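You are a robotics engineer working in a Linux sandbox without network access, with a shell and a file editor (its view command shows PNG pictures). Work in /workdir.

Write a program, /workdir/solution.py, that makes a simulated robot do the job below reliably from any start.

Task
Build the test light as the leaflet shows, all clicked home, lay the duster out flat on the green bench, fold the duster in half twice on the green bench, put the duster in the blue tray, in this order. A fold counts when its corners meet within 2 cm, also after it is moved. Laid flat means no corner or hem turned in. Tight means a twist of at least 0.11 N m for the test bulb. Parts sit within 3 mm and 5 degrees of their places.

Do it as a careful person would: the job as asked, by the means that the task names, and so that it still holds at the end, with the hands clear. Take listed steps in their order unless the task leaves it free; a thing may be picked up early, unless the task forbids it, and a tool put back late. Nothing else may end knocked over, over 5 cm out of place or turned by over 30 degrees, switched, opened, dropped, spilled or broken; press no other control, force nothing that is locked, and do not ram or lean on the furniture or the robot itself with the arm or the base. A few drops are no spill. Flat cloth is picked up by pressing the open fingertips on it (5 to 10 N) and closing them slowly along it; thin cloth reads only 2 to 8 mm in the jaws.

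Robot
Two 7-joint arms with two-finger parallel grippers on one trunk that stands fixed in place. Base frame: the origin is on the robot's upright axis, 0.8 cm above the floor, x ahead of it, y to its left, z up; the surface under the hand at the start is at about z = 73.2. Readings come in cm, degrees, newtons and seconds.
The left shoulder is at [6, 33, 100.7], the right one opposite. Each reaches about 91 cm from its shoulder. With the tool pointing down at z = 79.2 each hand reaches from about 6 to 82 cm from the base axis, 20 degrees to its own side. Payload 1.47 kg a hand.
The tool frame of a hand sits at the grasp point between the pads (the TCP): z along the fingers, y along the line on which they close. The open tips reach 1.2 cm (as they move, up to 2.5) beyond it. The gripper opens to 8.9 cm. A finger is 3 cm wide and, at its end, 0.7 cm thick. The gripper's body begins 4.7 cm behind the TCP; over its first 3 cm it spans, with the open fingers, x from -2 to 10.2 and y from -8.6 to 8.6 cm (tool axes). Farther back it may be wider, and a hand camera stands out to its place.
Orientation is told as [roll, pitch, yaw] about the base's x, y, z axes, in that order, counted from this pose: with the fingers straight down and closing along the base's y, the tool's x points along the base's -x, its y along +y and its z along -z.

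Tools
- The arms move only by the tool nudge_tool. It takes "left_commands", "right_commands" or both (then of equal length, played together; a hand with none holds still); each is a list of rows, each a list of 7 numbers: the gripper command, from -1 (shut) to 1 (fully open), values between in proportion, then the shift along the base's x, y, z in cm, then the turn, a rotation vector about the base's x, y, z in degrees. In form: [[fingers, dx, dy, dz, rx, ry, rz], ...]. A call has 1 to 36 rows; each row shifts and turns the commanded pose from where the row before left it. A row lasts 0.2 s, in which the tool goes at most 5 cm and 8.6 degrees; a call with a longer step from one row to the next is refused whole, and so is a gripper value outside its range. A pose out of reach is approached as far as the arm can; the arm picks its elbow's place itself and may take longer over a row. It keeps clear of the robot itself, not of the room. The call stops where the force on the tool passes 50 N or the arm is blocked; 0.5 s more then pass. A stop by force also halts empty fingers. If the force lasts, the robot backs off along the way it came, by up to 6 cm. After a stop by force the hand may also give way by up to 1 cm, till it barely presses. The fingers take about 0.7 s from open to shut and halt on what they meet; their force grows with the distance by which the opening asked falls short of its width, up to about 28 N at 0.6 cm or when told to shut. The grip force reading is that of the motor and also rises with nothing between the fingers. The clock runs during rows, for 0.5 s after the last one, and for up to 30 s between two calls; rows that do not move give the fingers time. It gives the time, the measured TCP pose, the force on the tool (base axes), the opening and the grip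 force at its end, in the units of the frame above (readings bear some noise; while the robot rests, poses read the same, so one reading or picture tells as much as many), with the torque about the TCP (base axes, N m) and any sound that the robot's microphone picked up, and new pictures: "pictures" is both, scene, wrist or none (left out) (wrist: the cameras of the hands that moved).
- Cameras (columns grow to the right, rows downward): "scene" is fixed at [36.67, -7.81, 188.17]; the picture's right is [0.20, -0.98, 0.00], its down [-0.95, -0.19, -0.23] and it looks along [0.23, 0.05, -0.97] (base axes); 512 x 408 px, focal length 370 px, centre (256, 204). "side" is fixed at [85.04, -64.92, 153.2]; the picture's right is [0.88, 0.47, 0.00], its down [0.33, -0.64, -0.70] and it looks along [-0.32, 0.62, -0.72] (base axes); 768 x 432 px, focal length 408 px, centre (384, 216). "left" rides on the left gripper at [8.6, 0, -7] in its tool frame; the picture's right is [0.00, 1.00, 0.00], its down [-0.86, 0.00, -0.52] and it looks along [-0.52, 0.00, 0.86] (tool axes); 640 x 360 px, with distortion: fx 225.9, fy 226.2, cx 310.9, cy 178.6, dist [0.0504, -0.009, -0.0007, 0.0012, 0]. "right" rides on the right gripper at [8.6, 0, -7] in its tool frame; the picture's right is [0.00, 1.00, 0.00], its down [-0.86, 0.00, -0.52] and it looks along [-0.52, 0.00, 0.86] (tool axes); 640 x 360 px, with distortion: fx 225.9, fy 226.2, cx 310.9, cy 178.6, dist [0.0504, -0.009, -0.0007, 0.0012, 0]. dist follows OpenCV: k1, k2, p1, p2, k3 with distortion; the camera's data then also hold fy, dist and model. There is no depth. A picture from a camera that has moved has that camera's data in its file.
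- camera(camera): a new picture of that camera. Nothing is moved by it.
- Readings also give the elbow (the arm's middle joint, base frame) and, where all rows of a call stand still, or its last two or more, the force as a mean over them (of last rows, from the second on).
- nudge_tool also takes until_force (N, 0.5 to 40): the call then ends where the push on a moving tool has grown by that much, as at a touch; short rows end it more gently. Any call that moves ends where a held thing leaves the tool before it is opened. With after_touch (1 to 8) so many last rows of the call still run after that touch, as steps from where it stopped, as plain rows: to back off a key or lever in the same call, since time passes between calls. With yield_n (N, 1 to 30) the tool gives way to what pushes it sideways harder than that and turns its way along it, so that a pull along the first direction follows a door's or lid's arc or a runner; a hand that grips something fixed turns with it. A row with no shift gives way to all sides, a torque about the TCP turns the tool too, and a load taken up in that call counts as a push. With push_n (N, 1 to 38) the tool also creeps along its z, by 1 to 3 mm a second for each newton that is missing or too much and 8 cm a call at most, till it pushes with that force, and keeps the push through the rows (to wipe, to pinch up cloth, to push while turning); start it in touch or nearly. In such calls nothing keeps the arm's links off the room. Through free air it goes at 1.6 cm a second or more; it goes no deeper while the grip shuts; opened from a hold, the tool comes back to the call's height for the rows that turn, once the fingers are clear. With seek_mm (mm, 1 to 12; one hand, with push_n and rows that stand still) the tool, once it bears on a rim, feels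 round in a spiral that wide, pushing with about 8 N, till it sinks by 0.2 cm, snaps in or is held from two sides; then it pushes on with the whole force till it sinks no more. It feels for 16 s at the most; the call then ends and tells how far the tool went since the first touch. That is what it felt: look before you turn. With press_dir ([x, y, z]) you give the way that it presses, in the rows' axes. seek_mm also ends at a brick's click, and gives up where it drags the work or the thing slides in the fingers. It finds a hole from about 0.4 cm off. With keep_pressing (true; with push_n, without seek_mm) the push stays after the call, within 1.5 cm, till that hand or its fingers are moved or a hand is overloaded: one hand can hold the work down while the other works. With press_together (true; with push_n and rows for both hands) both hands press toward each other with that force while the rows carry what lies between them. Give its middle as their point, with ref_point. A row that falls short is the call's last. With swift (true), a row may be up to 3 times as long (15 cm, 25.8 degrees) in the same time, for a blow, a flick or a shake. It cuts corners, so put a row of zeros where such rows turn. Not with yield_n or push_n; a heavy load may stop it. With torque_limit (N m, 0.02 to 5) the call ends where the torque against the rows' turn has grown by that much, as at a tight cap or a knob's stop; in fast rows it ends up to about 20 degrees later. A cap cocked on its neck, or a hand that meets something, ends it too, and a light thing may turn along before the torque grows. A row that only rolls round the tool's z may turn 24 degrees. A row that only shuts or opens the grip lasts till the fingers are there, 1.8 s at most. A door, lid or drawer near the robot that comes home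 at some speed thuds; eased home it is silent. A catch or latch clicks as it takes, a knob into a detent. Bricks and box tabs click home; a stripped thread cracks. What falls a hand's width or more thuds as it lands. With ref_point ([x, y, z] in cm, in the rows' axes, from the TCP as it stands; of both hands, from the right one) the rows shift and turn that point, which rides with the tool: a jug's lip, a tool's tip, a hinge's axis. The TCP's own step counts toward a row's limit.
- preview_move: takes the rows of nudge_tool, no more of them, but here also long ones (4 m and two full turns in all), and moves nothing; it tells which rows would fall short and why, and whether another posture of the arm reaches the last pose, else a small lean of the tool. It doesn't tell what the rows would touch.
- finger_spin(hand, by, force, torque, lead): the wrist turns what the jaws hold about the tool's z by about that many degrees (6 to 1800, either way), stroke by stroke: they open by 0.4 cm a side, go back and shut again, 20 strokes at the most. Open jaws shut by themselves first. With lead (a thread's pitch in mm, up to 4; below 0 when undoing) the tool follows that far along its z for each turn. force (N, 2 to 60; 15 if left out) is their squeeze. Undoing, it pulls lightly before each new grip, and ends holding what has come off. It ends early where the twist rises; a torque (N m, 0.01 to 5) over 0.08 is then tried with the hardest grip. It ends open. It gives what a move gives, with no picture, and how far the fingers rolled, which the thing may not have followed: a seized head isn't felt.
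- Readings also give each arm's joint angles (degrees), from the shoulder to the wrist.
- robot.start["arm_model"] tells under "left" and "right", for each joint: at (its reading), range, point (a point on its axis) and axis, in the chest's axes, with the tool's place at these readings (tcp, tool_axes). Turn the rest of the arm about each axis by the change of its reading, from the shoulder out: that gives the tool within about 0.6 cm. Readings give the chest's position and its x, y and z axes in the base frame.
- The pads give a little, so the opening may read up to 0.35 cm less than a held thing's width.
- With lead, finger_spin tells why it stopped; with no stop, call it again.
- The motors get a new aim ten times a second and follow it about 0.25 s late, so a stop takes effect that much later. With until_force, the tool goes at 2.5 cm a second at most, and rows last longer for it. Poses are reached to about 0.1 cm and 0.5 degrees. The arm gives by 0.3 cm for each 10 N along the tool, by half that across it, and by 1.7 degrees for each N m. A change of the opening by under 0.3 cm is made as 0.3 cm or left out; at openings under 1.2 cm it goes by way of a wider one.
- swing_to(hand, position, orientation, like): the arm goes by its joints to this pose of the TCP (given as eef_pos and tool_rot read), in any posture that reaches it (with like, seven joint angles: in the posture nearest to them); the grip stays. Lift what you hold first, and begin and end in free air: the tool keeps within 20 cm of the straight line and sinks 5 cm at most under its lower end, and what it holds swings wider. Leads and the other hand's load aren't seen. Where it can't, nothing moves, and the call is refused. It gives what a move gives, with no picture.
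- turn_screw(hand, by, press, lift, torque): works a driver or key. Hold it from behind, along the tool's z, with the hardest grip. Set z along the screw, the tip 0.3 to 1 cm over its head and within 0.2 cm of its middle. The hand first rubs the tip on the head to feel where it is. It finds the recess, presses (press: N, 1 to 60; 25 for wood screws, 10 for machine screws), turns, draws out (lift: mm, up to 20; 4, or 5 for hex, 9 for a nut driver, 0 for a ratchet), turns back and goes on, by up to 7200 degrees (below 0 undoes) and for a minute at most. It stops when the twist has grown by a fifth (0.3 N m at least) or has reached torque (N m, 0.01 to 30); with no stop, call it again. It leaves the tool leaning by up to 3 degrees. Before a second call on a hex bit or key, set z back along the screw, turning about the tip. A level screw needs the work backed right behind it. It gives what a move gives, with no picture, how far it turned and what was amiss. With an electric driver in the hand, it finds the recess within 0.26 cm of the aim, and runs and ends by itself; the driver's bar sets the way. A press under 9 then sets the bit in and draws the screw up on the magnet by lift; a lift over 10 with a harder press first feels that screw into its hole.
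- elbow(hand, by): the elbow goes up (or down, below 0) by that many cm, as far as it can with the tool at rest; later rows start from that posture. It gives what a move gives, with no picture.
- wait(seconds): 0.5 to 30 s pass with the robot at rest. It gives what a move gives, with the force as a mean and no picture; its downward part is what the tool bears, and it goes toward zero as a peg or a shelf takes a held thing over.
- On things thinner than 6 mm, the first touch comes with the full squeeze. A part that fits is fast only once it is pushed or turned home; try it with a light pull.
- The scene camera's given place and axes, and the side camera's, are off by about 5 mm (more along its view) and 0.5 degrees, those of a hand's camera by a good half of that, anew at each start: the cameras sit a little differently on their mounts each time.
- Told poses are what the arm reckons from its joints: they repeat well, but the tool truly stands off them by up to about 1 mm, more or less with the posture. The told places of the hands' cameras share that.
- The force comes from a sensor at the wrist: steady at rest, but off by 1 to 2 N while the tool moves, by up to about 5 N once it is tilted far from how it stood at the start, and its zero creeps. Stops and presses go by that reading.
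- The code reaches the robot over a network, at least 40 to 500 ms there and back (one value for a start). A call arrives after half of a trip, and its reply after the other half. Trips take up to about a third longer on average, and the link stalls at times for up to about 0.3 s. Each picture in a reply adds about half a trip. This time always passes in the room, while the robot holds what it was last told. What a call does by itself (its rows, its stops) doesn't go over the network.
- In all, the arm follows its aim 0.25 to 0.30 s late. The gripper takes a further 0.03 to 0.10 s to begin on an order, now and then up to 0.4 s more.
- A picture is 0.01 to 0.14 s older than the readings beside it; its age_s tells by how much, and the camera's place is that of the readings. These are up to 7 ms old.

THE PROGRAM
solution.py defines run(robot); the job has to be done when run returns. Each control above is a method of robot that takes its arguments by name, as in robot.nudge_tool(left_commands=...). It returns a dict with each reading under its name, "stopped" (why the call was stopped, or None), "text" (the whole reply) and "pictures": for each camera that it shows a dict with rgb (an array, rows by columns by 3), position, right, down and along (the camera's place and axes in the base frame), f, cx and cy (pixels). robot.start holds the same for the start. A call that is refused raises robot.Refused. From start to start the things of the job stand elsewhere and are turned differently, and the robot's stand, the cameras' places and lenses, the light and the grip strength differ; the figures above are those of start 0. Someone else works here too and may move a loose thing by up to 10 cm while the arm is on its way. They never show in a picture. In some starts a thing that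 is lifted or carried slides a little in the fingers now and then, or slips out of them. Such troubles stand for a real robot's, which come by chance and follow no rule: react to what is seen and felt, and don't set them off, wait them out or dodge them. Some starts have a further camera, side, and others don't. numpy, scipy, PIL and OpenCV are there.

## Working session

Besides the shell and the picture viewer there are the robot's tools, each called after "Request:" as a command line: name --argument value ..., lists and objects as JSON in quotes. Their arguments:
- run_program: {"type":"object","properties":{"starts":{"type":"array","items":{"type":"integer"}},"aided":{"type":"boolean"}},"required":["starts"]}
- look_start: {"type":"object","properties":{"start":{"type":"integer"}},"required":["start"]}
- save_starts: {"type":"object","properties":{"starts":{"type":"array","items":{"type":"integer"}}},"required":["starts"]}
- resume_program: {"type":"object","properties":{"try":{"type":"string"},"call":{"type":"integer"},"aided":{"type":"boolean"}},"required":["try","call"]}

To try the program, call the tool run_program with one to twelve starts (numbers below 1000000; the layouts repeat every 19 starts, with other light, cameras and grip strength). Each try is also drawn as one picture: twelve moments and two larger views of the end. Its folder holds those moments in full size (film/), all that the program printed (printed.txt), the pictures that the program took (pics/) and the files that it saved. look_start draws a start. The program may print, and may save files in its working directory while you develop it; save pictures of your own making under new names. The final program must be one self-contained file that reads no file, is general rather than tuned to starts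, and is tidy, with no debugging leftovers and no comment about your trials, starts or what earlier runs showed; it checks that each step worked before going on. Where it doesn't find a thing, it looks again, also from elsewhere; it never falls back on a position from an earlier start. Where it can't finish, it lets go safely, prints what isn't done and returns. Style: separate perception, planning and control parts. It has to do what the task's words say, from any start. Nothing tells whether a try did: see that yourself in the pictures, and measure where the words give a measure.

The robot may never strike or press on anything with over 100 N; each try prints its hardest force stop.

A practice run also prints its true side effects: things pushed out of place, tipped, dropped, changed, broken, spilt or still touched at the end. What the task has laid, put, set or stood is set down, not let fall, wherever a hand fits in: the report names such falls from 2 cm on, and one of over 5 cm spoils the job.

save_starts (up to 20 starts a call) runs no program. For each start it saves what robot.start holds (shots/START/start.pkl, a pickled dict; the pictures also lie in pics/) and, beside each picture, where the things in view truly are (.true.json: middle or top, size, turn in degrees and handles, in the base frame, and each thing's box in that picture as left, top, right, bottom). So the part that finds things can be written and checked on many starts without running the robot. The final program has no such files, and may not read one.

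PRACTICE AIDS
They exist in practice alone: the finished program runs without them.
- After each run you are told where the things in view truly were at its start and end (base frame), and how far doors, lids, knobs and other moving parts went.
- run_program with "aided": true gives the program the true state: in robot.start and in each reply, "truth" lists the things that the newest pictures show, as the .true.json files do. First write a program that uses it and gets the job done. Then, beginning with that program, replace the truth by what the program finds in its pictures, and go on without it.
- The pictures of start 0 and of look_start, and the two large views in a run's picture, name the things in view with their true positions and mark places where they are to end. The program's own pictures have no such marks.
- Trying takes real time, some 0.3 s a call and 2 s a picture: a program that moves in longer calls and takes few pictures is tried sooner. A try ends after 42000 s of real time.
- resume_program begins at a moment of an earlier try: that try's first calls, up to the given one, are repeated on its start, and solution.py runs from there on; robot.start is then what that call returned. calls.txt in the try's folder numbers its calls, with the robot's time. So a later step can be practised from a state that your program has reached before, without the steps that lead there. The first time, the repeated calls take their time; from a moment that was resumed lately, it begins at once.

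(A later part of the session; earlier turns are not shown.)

View /workdir/view/a.png

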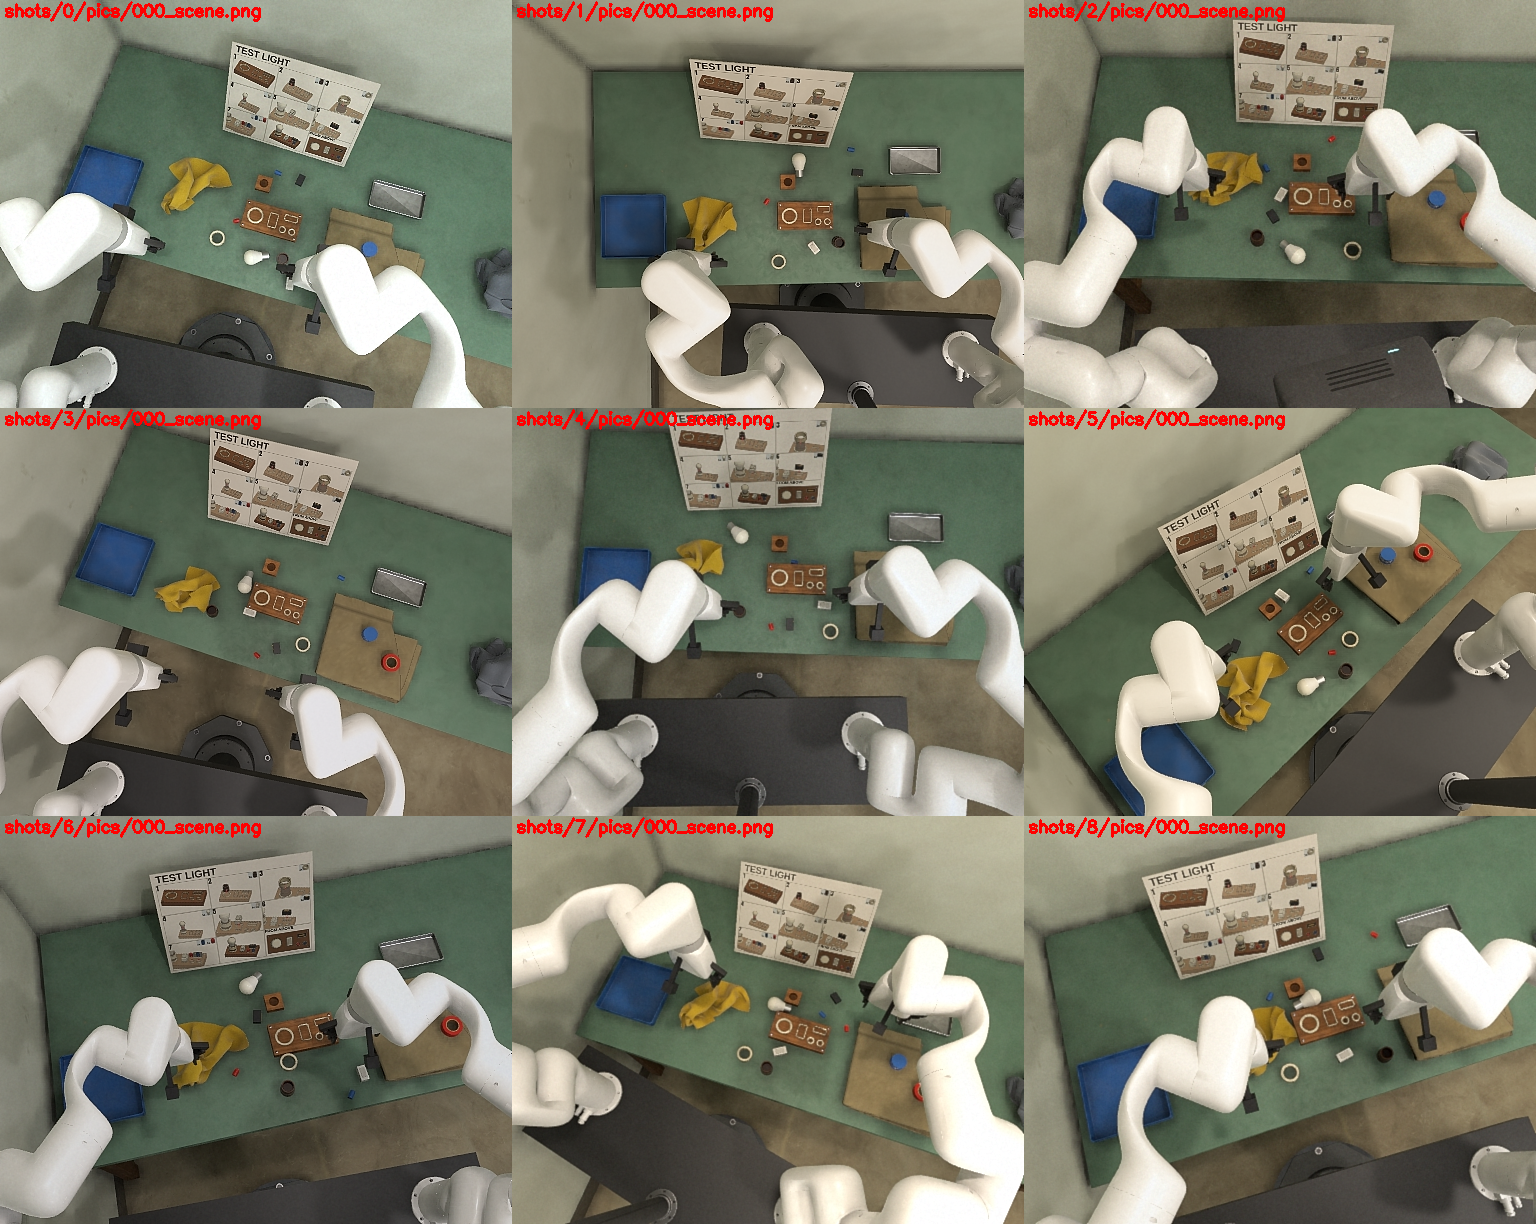

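View /workdir/view/b.png

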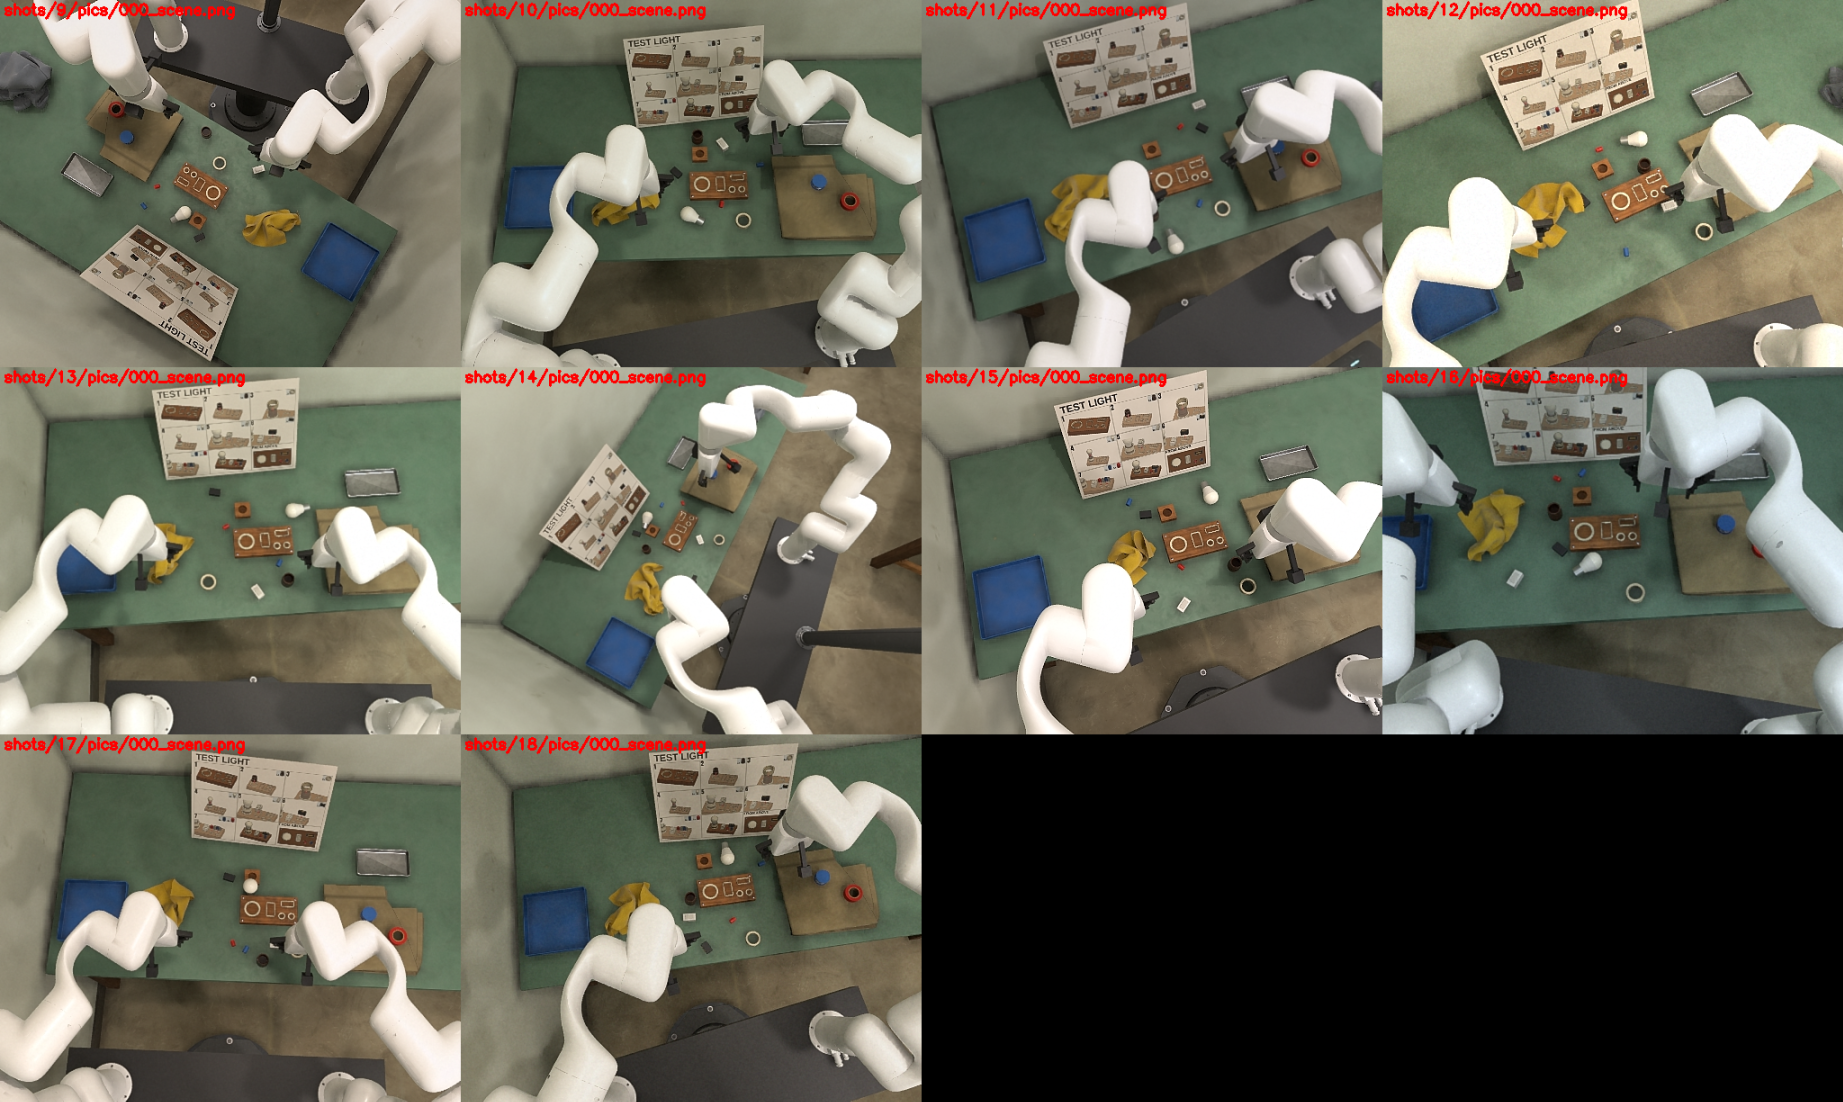

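View /workdir/view/c.png

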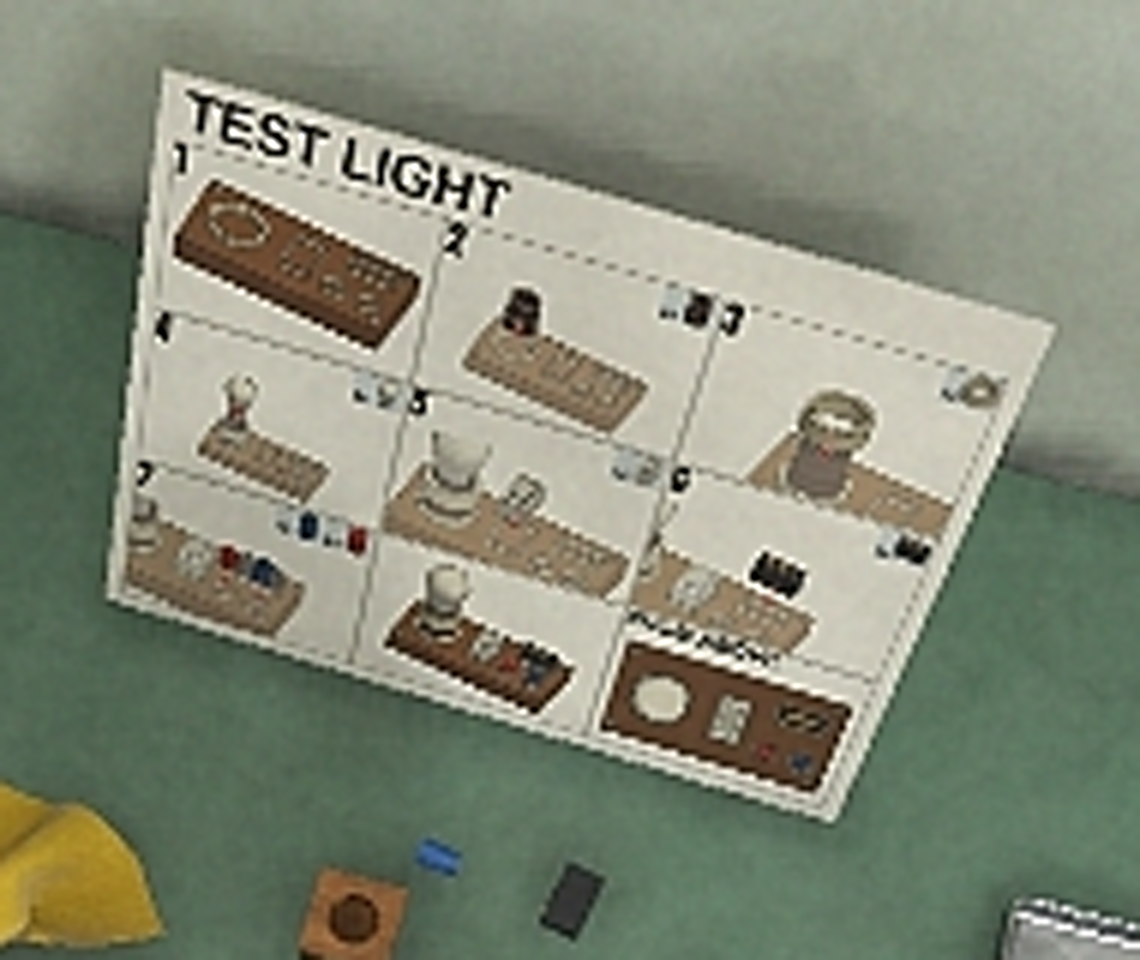

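```bash
cd /workdir && cat > dev/base0.py <<'E'
import numpy as np, cv2, time, pickle, os
from scipy.spatial.transform import Rotation as Rot
R0=np.diag([-1.,1,-1])
def rpy2R(r): return Rot.from_euler('xyz',r,degrees=True).as_matrix()@R0
def R2rpy(R): return Rot.from_matrix(R@R0).as_euler('xyz',degrees=True)
def rv(v): return Rot.from_rotvec(np.asarray(v,float),degrees=True).as_matrix()
class B:
    def __init__(s,robot):
        s.r=robot; s.s=robot.start; s.g={'left':1,'right':1}
    def pose(s,h): return np.array(s.s[h+'_eef_pos']),rpy2R(s.s[h+'_tool_rot'])
    def go(s,h,p=None,R=None,g=None,step=4.5,**kw):
        p0,Ra=s.pose(h)
        p=p0 if p is None else np.array(p,float); R=Ra if R is None else R
        if g is not None: s.g[h]=g
        w=Rot.from_matrix(R@Ra.T).as_rotvec(degrees=True)
        n=int(max(1,np.ceil(np.linalg.norm(p-p0)/step),np.ceil(np.linalg.norm(w)/8)))
        rows=[[s.g[h],*((p-p0)/n),*(w/n)]]*n
        rows=[[float(x) for x in r] for r in rows]
        while rows:
            k=dict(kw)
            if len(rows)>36: k.pop('pictures',None)
            s.s=s.r.nudge_tool(**{h+'_commands':rows[:36]},**k); rows=rows[36:]
            if s.s['stopped']: print('STOP',s.s['stopped']); break
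        return s.s
    def look(s,h,target,dist,R):
        cam=R@np.array([8.6,0,-7]); al=R@np.array([-.5176,0,.8557])
        return s.go(h,np.array(target)-al*dist-cam,R,pictures='wrist')
E
cat dev/base0.py > solution.py; cat >> solution.py <<'E'
def run(robot):
    print(os.getcwd(), dir(robot))
    b=B(robot)
    print(robot.start.get('truth'))
    h='right'
    r=b.go(h,[55,-5,105],rpy2R([0,-10,0]),pictures='both'); print(r['text']); print({k:v for k,v in r.items() if k not in('pictures','text')})
    for y in (0,-10,-20):
        b.look(h,[92,y,92],19,rpy2R([0,-20,0]))
        b.look(h,[87,y,83],19,rpy2R([0,-20,0]))
    b.go(h,[60,-10,95],rpy2R([0,0,0]))
    for t,d in (([58,-8,75],20),([58,-3,75],15),([58,-13,75],15),([70,-4,75],16),([74,-12,74],16),([47.7,-13.7,76],16),([41,-17,75],17),([46.7,-5.9,75],17),([50,7,75],16)):
        b.look(h,t,d+3,rpy2R([0,0,0]))
        b.look(h,t,d,rpy2R([0,31,0]))
    b.go(h,[50,-10,100],rpy2R([0,0,0]))
E
```

```text
(no output)
```

Request:
run_program --starts '[0]' --aided true

```text
start 0: the program ran to its end; ended at 42 s after 27 calls; force stops 0; side effects: none; picture: runs/002_start0/film.png
truly, at the start (base frame, cm): skirt ring middle [49.9, 7.2, 74.1], turned -20.0 degrees; bulb holder middle [47.7, -13.7, 75.2], turned -111.0 degrees; test bulb middle [46.7, -5.9, 75.1], turned -150.0 degrees; switch module middle [41.1, -17.2, 74.4], turned -87.0 degrees; fuse bridge middle [73.8, -14.7, 73.9], turned 166.0 degrees; pilot neon middle [56.5, 2.7, 73.9], turned -66.0 degrees; probe terminal middle [74.8, -7.2, 73.9], turned -104.0 degrees; duster middle [63.7, 20.2, 75.1], its own corners [[54.6, 23.7, 73.3], [59.8, 17.1, 73.3], [67.5, 6.4, 74.4], [69.7, 28.3, 73.3]], 32% lying open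; green bench top [69.8, -27.5, 73.2], turned -94.0 degrees; blue tray top [60.3, 47.0, 73.6], turned -94.0 degrees; solder reel middle [55.4, -38.4, 77.5], turned -94.0 degrees; folded beige shorts middle [52.0, -40.7, 75.6], turned -93.0 degrees; folded beige shorts middle [50.0, -42.1, 74.0], turned -96.0 degrees; red tape middle [48.3, -46.4, 77.4], turned -94.0 degrees
truly, at the end (base frame, cm): skirt ring middle [49.9, 7.2, 74.1], turned -20.0 degrees; bulb holder middle [47.7, -13.7, 75.2], turned -111.0 degrees; test bulb middle [46.7, -5.9, 75.1], turned -150.0 degrees; switch module middle [41.1, -17.2, 74.4], turned -87.0 degrees; fuse bridge middle [73.8, -14.7, 73.9], turned 166.0 degrees; pilot neon middle [56.5, 2.7, 73.9], turned -66.0 degrees; probe terminal middle [74.8, -7.2, 73.9], turned -104.0 degrees; duster middle [63.7, 20.2, 75.1], its own corners [[54.6, 23.7, 73.3], [59.8, 17.1, 73.3], [67.5, 6.4, 74.4], [69.7, 28.3, 73.3]], 32% lying open; green bench top [69.8, -27.5, 73.2], turned -94.0 degrees; blue tray top [60.3, 47.0, 73.6], turned -94.0 degrees; solder reel middle [55.4, -38.4, 77.5], turned -94.0 degrees; folded beige shorts middle [52.0, -40.7, 75.6], turned -93.0 degrees; folded beige shorts middle [50.0, -42.1, 74.0], turned -96.0 degrees; red tape middle [48.3, -46.4, 77.4], turned -94.0 degrees
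lock': 1.6, 'left_eef_pos': [41.59, 20.35, 108.61], 'left_tool_rot': [0.1, 0.0, 0.1], 'left_wrist_force': [0.2, -0.4, -0.2], 'left_ft_torque': [0.04, 0.02, 0.01], 'left_gripper_width': 8.88, 'left_grasp_force': 0.1, 'left_joint angles': [82.3, -32.3, -46.4, 115.8, -22.8, 87.9, -138.4], 'left_elbow': [8.1, 46.0, 127.41], 'right_eef_pos': [55.02, -4.93, 105.01], 'right_tool_rot': [-0.2, -9.6, 0.0], 'right_wrist_force': [0.4, 0.1, 0.0], 'right_ft_torque': [-0.02, 0.03, -0.01], 'right_gripper_width': 8.88, 'right_grasp_force': 0.2, 'right_joint angles': [154.3, -23.6, -109.1, 91.7, -30.0, 74.7, -131.1], 'right_elbow': [20.09, -34.29, 126.91], "right joints allow a turn about the tool's z of": [310.0, -60.0], 'chest position': [-0.0, 0.01, 100.68], 'chest axes': [[1.0, 0.0001, -0.0001], [-0.0001, 1.0, 0.0], [0.0001, 0.0, 1.0]], 'truth': [{'name': 'skirt ring', 'centre': [49.9, 7.2, 74.1], 'size': [4.6, 4.6, 1.8], 'yaw': -20.0, 'tilt': 0, 'foot_top_z': [73.2, 75.0]}, {'name': 'bulb holder', 'centre': [47.7, -13.7, 75.2], 'size': [3.8, 3.8, 4.0], 'yaw': -111.0, 'tilt': 0, 'foot_top_z': [73.2, 77.2]}, {'name': 'test bulb', 'centre': [46.7, -5.9, 75.1], 'size': [4.5, 4.5, 7.8], 'yaw': -150.0, 'tilt': 80, 'foot_top_z': [71.3, 79.0]}, {'name': 'switch module', 'centre': [41.1, -17.2, 74.4], 'size': [2.2, 4.0, 2.3], 'yaw': -87.0, 'tilt': 0, 'foot_top_z': [73.2, 75.5]}, {'name': 'fuse bridge', 'centre': [73.8, -14.7, 73.9], 'size': [3.6, 1.4, 2.2], 'yaw': 166.0, 'tilt': 90, 'foot_top_z': [73.2, 74.6]}, {'name': 'pilot neon', 'centre': [56.5, 2.7, 73.9], 'size': [1.4, 1.4, 2.1], 'yaw': -66.0, 'tilt': 90, 'foot_top_z': [73.2, 74.6]}, {'name': 'probe terminal', 'centre': [74.8, -7.2, 73.9], 'size': [1.4, 1.4, 2.2], 'yaw': -104.0, 'tilt': 90, 'foot_top_z': [73.2, 74.6]}, {'name': 'duster',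 'centre': [63.7, 20.2, 75.1], 'corners': [[74.4, 17.7, 73.3], [69.7, 28.3, 73.3], [54.3, 24.5, 74.2], [67.5, 6.4, 74.4]], 'top_z': 78.9, 'own_corners': [[54.6, 23.7, 73.3], [59.8, 17.1, 73.3], [67.5, 6.4, 74.4], [69.7, 28.3, 73.3]], 'lies_open': 0.32}, {'name': 'green bench', 'top': [69.8, -27.5, 73.2], 'size': [171.0, 68.0], 'yaw': -94.0}, {'name': 'blue tray', 'top': [60.3, 47.0, 73.6], 'size': [19.0, 19.0], 'yaw': -94.0}, {'name': 'solder reel', 'centre': [55.4, -38.4, 77.5], 'size': [4.4, 4.4, 2.2], 'yaw': -94.0, 'tilt': 0, 'foot_top_z': [76.4, 78.6]}, {'name': 'leaflet', 'centre': [93.1, -8.1, 86.5], 'size': [42.0, 19.3, 26.5], 'yaw': -97.0, 'tilt': 0, 'foot_top_z': [73.2, 99.8]}]}
```

```bash
cd /workdir; ls runs runs/002_start0 runs/002_start0/*/; head -c 2500 runs/002_start0/printed.txt | cut -c1-600; cat runs/002_start0/calls.txt | cut -c1-200| head -8; sed -n 3,30p runs/002_start0/printed.txt | cut -c1-200
```

```text
runs:
002_start0

runs/002_start0:
calls.txt
film
film.png
pics
printed.txt
solution.py

runs/002_start0/film/:
00_0s.png
01_2s.png
02_7s.png
03_7s.png
04_14s.png
05_20s.png
06_25s.png
07_31s.png
08_36s.png
09_36s.png
10_42s.png
11_42s.png

runs/002_start0/pics/:
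000_left.json
000_left.png
000_right.json
000_right.png
000_scene.json
000_scene.png
000_side.json
000_side.png
001_right.json
001_right.png
001_scene.json
001_scene.png
002_right.json
002_right.png
003_right.json
003_right.png
004_right.json
004_right.png
005_right.json
005_right.png
006_right.json
006_right.png
008_right.json
008_right.png
010_right.json
010_right.png
011_right.json
011_right.png
013_right.json
013_right.png
014_right.json
014_right.png
015_right.json
015_right.png
016_right.json
016_right.png
018_right.json
018_right.png
019_right.json
019_right.png
020_right.json
020_right.png
022_right.json
022_right.png
023_right.json
023_right.png
024_right.json
024_right.png
025_right.json
025_right.png
027_right.json
027_right.png
028_right.json
028_right.png
029_right.json
029_right.png
031_right.json
031_right.png
032_right.json
032_right.png
/workdir/runs/002_start0 ['Refused', '__class__', '__copy__', '__deepcopy__', '__delattr__', '__dict__', '__dir__', '__doc__', '__eq__', '__firstlineno__', '__format__', '__ge__', '__getattr__', '__getattribute__', '__getstate__', '__gt__', '__hash__', '__init__', '__init_subclass__', '__le__', '__lt__', '__module__', '__ne__', '__new__', '__reduce__', '__reduce_ex__', '__repr__', '__setattr__', '__sizeof__', '__static_attributes__', '__str__', '__subclasshook__', '__weakref__', '_answer', '_n', 'start']
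[{'name': 'skirt ring', 'centre': [49.9, 7.2, 74.1], 'size': [4.6, 4.6, 1.8], 'yaw': -20.0, 'tilt': 0, 'foot_top_z': [73.2, 75.0]}, {'name': 'bulb holder', 'centre': [47.7, -13.7, 75.2], 'size': [3.8, 3.8, 4.0], 'yaw': -111.0, 'tilt': 0, 'foot_top_z': [73.2, 77.2]}, {'name': 'test bulb', 'centre': [46.7, -5.9, 75.1], 'size': [4.5, 4.5, 7.8], 'yaw': -150.0, 'tilt': 80, 'foot_top_z': [71.3, 79.0]}, {'name': 'switch module', 'centre': [41.1, -17.2, 74.4], 'size': [2.2, 4.0, 2.3], 'yaw': -87.0, 'tilt': 0, 'foot_top_z': [73.2, 75.5]}, {'name': 'fuse bridge', 'centre': [73.8, -14.7, 73.9], 'size': [
clock: 1.6
left_eef_pos: [41.59, 20.35, 108.61]
1 1.6 s nudge_tool
2 3.4 s nudge_tool
3 4.3 s nudge_tool
4 5.2 s nudge_tool
5 6.2 s nudge_tool
6 7.2 s nudge_tool
7 8.7 s nudge_tool
8 10.7 s nudge_tool
clock: 1.6
left_eef_pos: [41.59, 20.35, 108.61]
left_tool_rot: [0.1, 0.0, 0.1]
left_wrist_force: [0.2, -0.4, -0.2]
left_ft_torque: [0.04, 0.02, 0.01]
left_gripper_width: 8.88
left_grasp_force: 0.1
left_joint angles: [82.3, -32.3, -46.4, 115.8, -22.8, 87.9, -138.4]
left_elbow: [8.1, 46.0, 127.41]
right_eef_pos: [55.02, -4.93, 105.01]
right_tool_rot: [-0.2, -9.6, 0.0]
right_wrist_force: [0.4, 0.1, 0.0]
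right_ft_torque: [-0.02, 0.03, -0.01]
right_gripper_width: 8.88
right_grasp_force: 0.2
right_joint angles: [154.3, -23.6, -109.1, 91.7, -30.0, 74.7, -131.1]
right_elbow: [20.09, -34.29, 126.91]
right joints allow a turn about the tool's z of: [310.0, -60.0]
chest position: [-0.0, 0.01, 100.68]
chest axes: [[1.0, 0.0001, -0.0001], [-0.0001, 1.0, 0.0], [0.0001, 0.0, 1.0]]
{'stopped': None, 'clock': 1.6, 'left_eef_pos': [41.59, 20.35, 108.61], 'left_tool_rot': [0.1, 0.0, 0.1], 'left_wrist_force': [0.2, -0.4, -0.2], 'left_ft_torque': [0.04, 0.02, 0.01], 'left_gripper_wid
```

View /workdir/runs/002_start0/film.png

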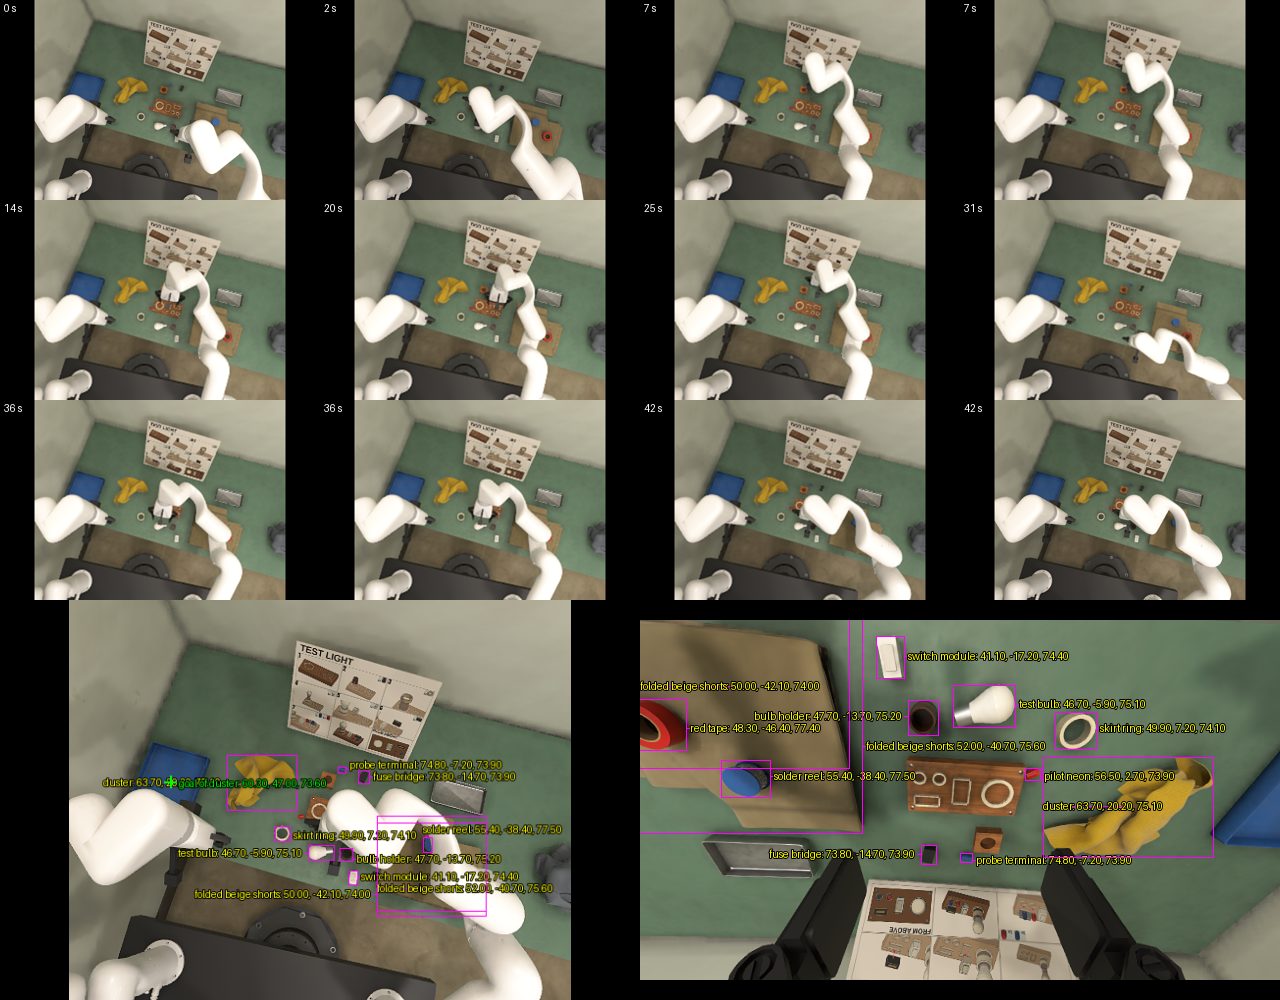

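```bash
cd /workdir && python3 - <<'E'
import cv2,sys,glob
sys.path.insert(0,'dev')
from mont import mont
fs=sorted(glob.glob('runs/002_start0/pics/*_right.png'))[2:]
ims=[cv2.imread(f)[::-1,::-1] for f in fs]
cv2.imwrite('view/a.png',mont([ims[i] for i in (0,2,4,1,3,5)],3))
cv2.imwrite('view/b.png',mont([i[:,100:560] for i in ims[6:12]],3,1.4))
cv2.imwrite('view/c.png',mont([i[90:270,220:440] for i in ims[12:]],4,2.2))
E
```

```text
(no output)
```

View /workdir/view/a.png

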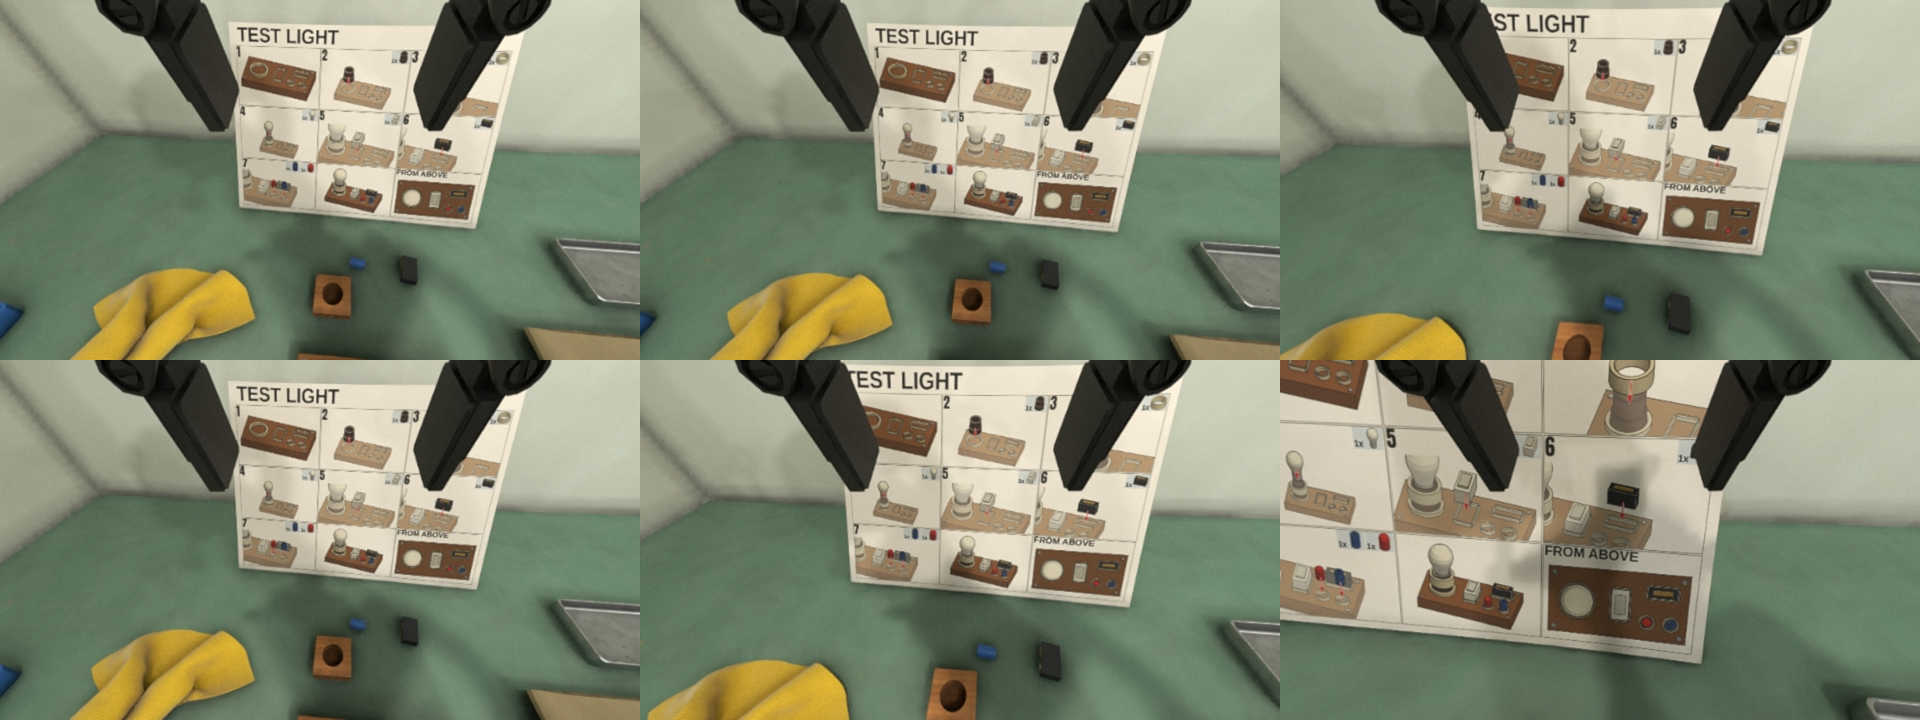

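View /workdir/view/b.png

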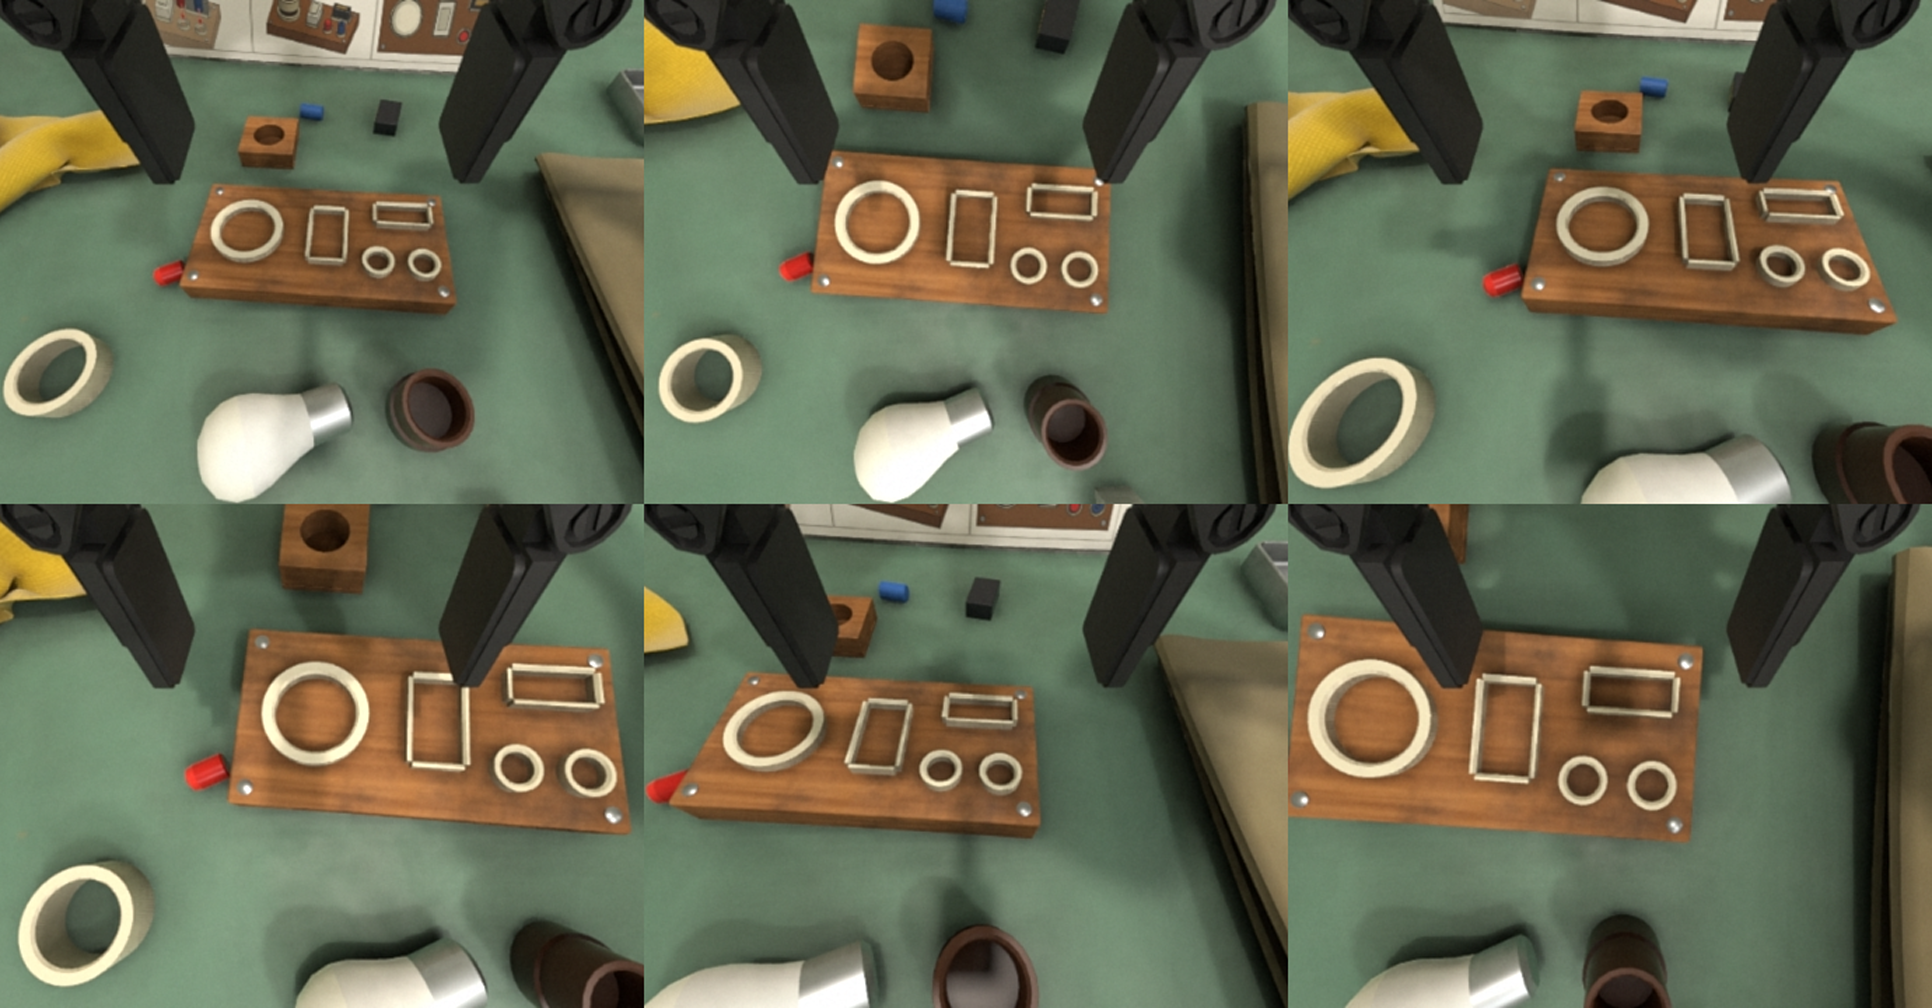

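View /workdir/view/c.png

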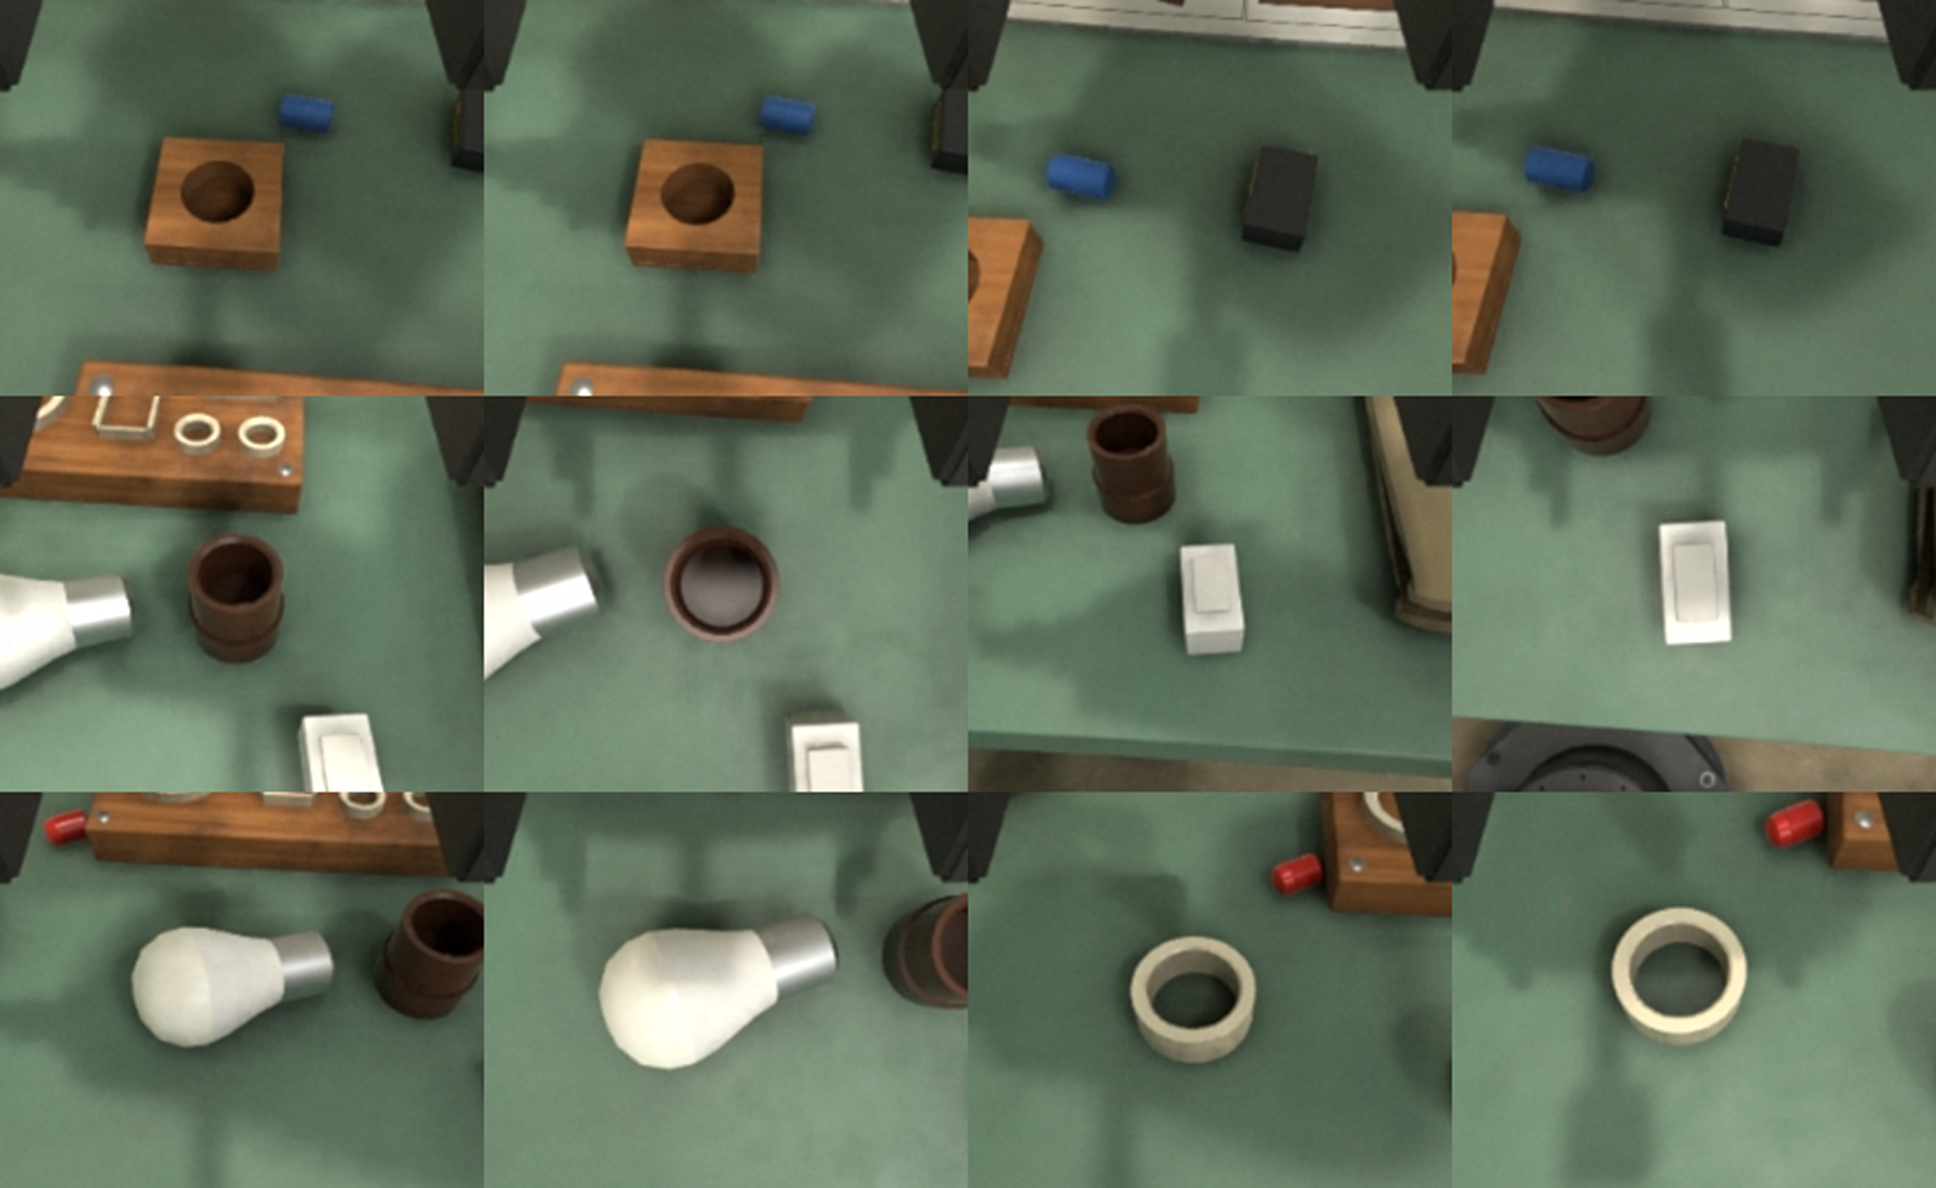

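```bash
cd /workdir && python3 - <<'E'
import cv2,sys,glob
sys.path.insert(0,'dev')
from mont import mont
fs=sorted(glob.glob('runs/002_start0/pics/*_right.png'))[2:]
ims=[cv2.imread(f)[::-1,::-1] for f in fs]
cv2.imwrite('view/a.png',cv2.resize(ims[5][0:310,0:450],None,fx=4,fy=4,interpolation=cv2.INTER_CUBIC))
z=lambda i,x,y:cv2.resize(ims[i][y-30:y+30,x-30:x+30],None,fx=8,fy=8,interpolation=cv2.INTER_CUBIC)
cv2.imwrite('view/b.png',mont([z(14,271,170),z(12,359,142),z(14,362,180),z(9,248,191),z(23,376,105),z(8,252,200)],3))
E
```

```text
(no output)
```

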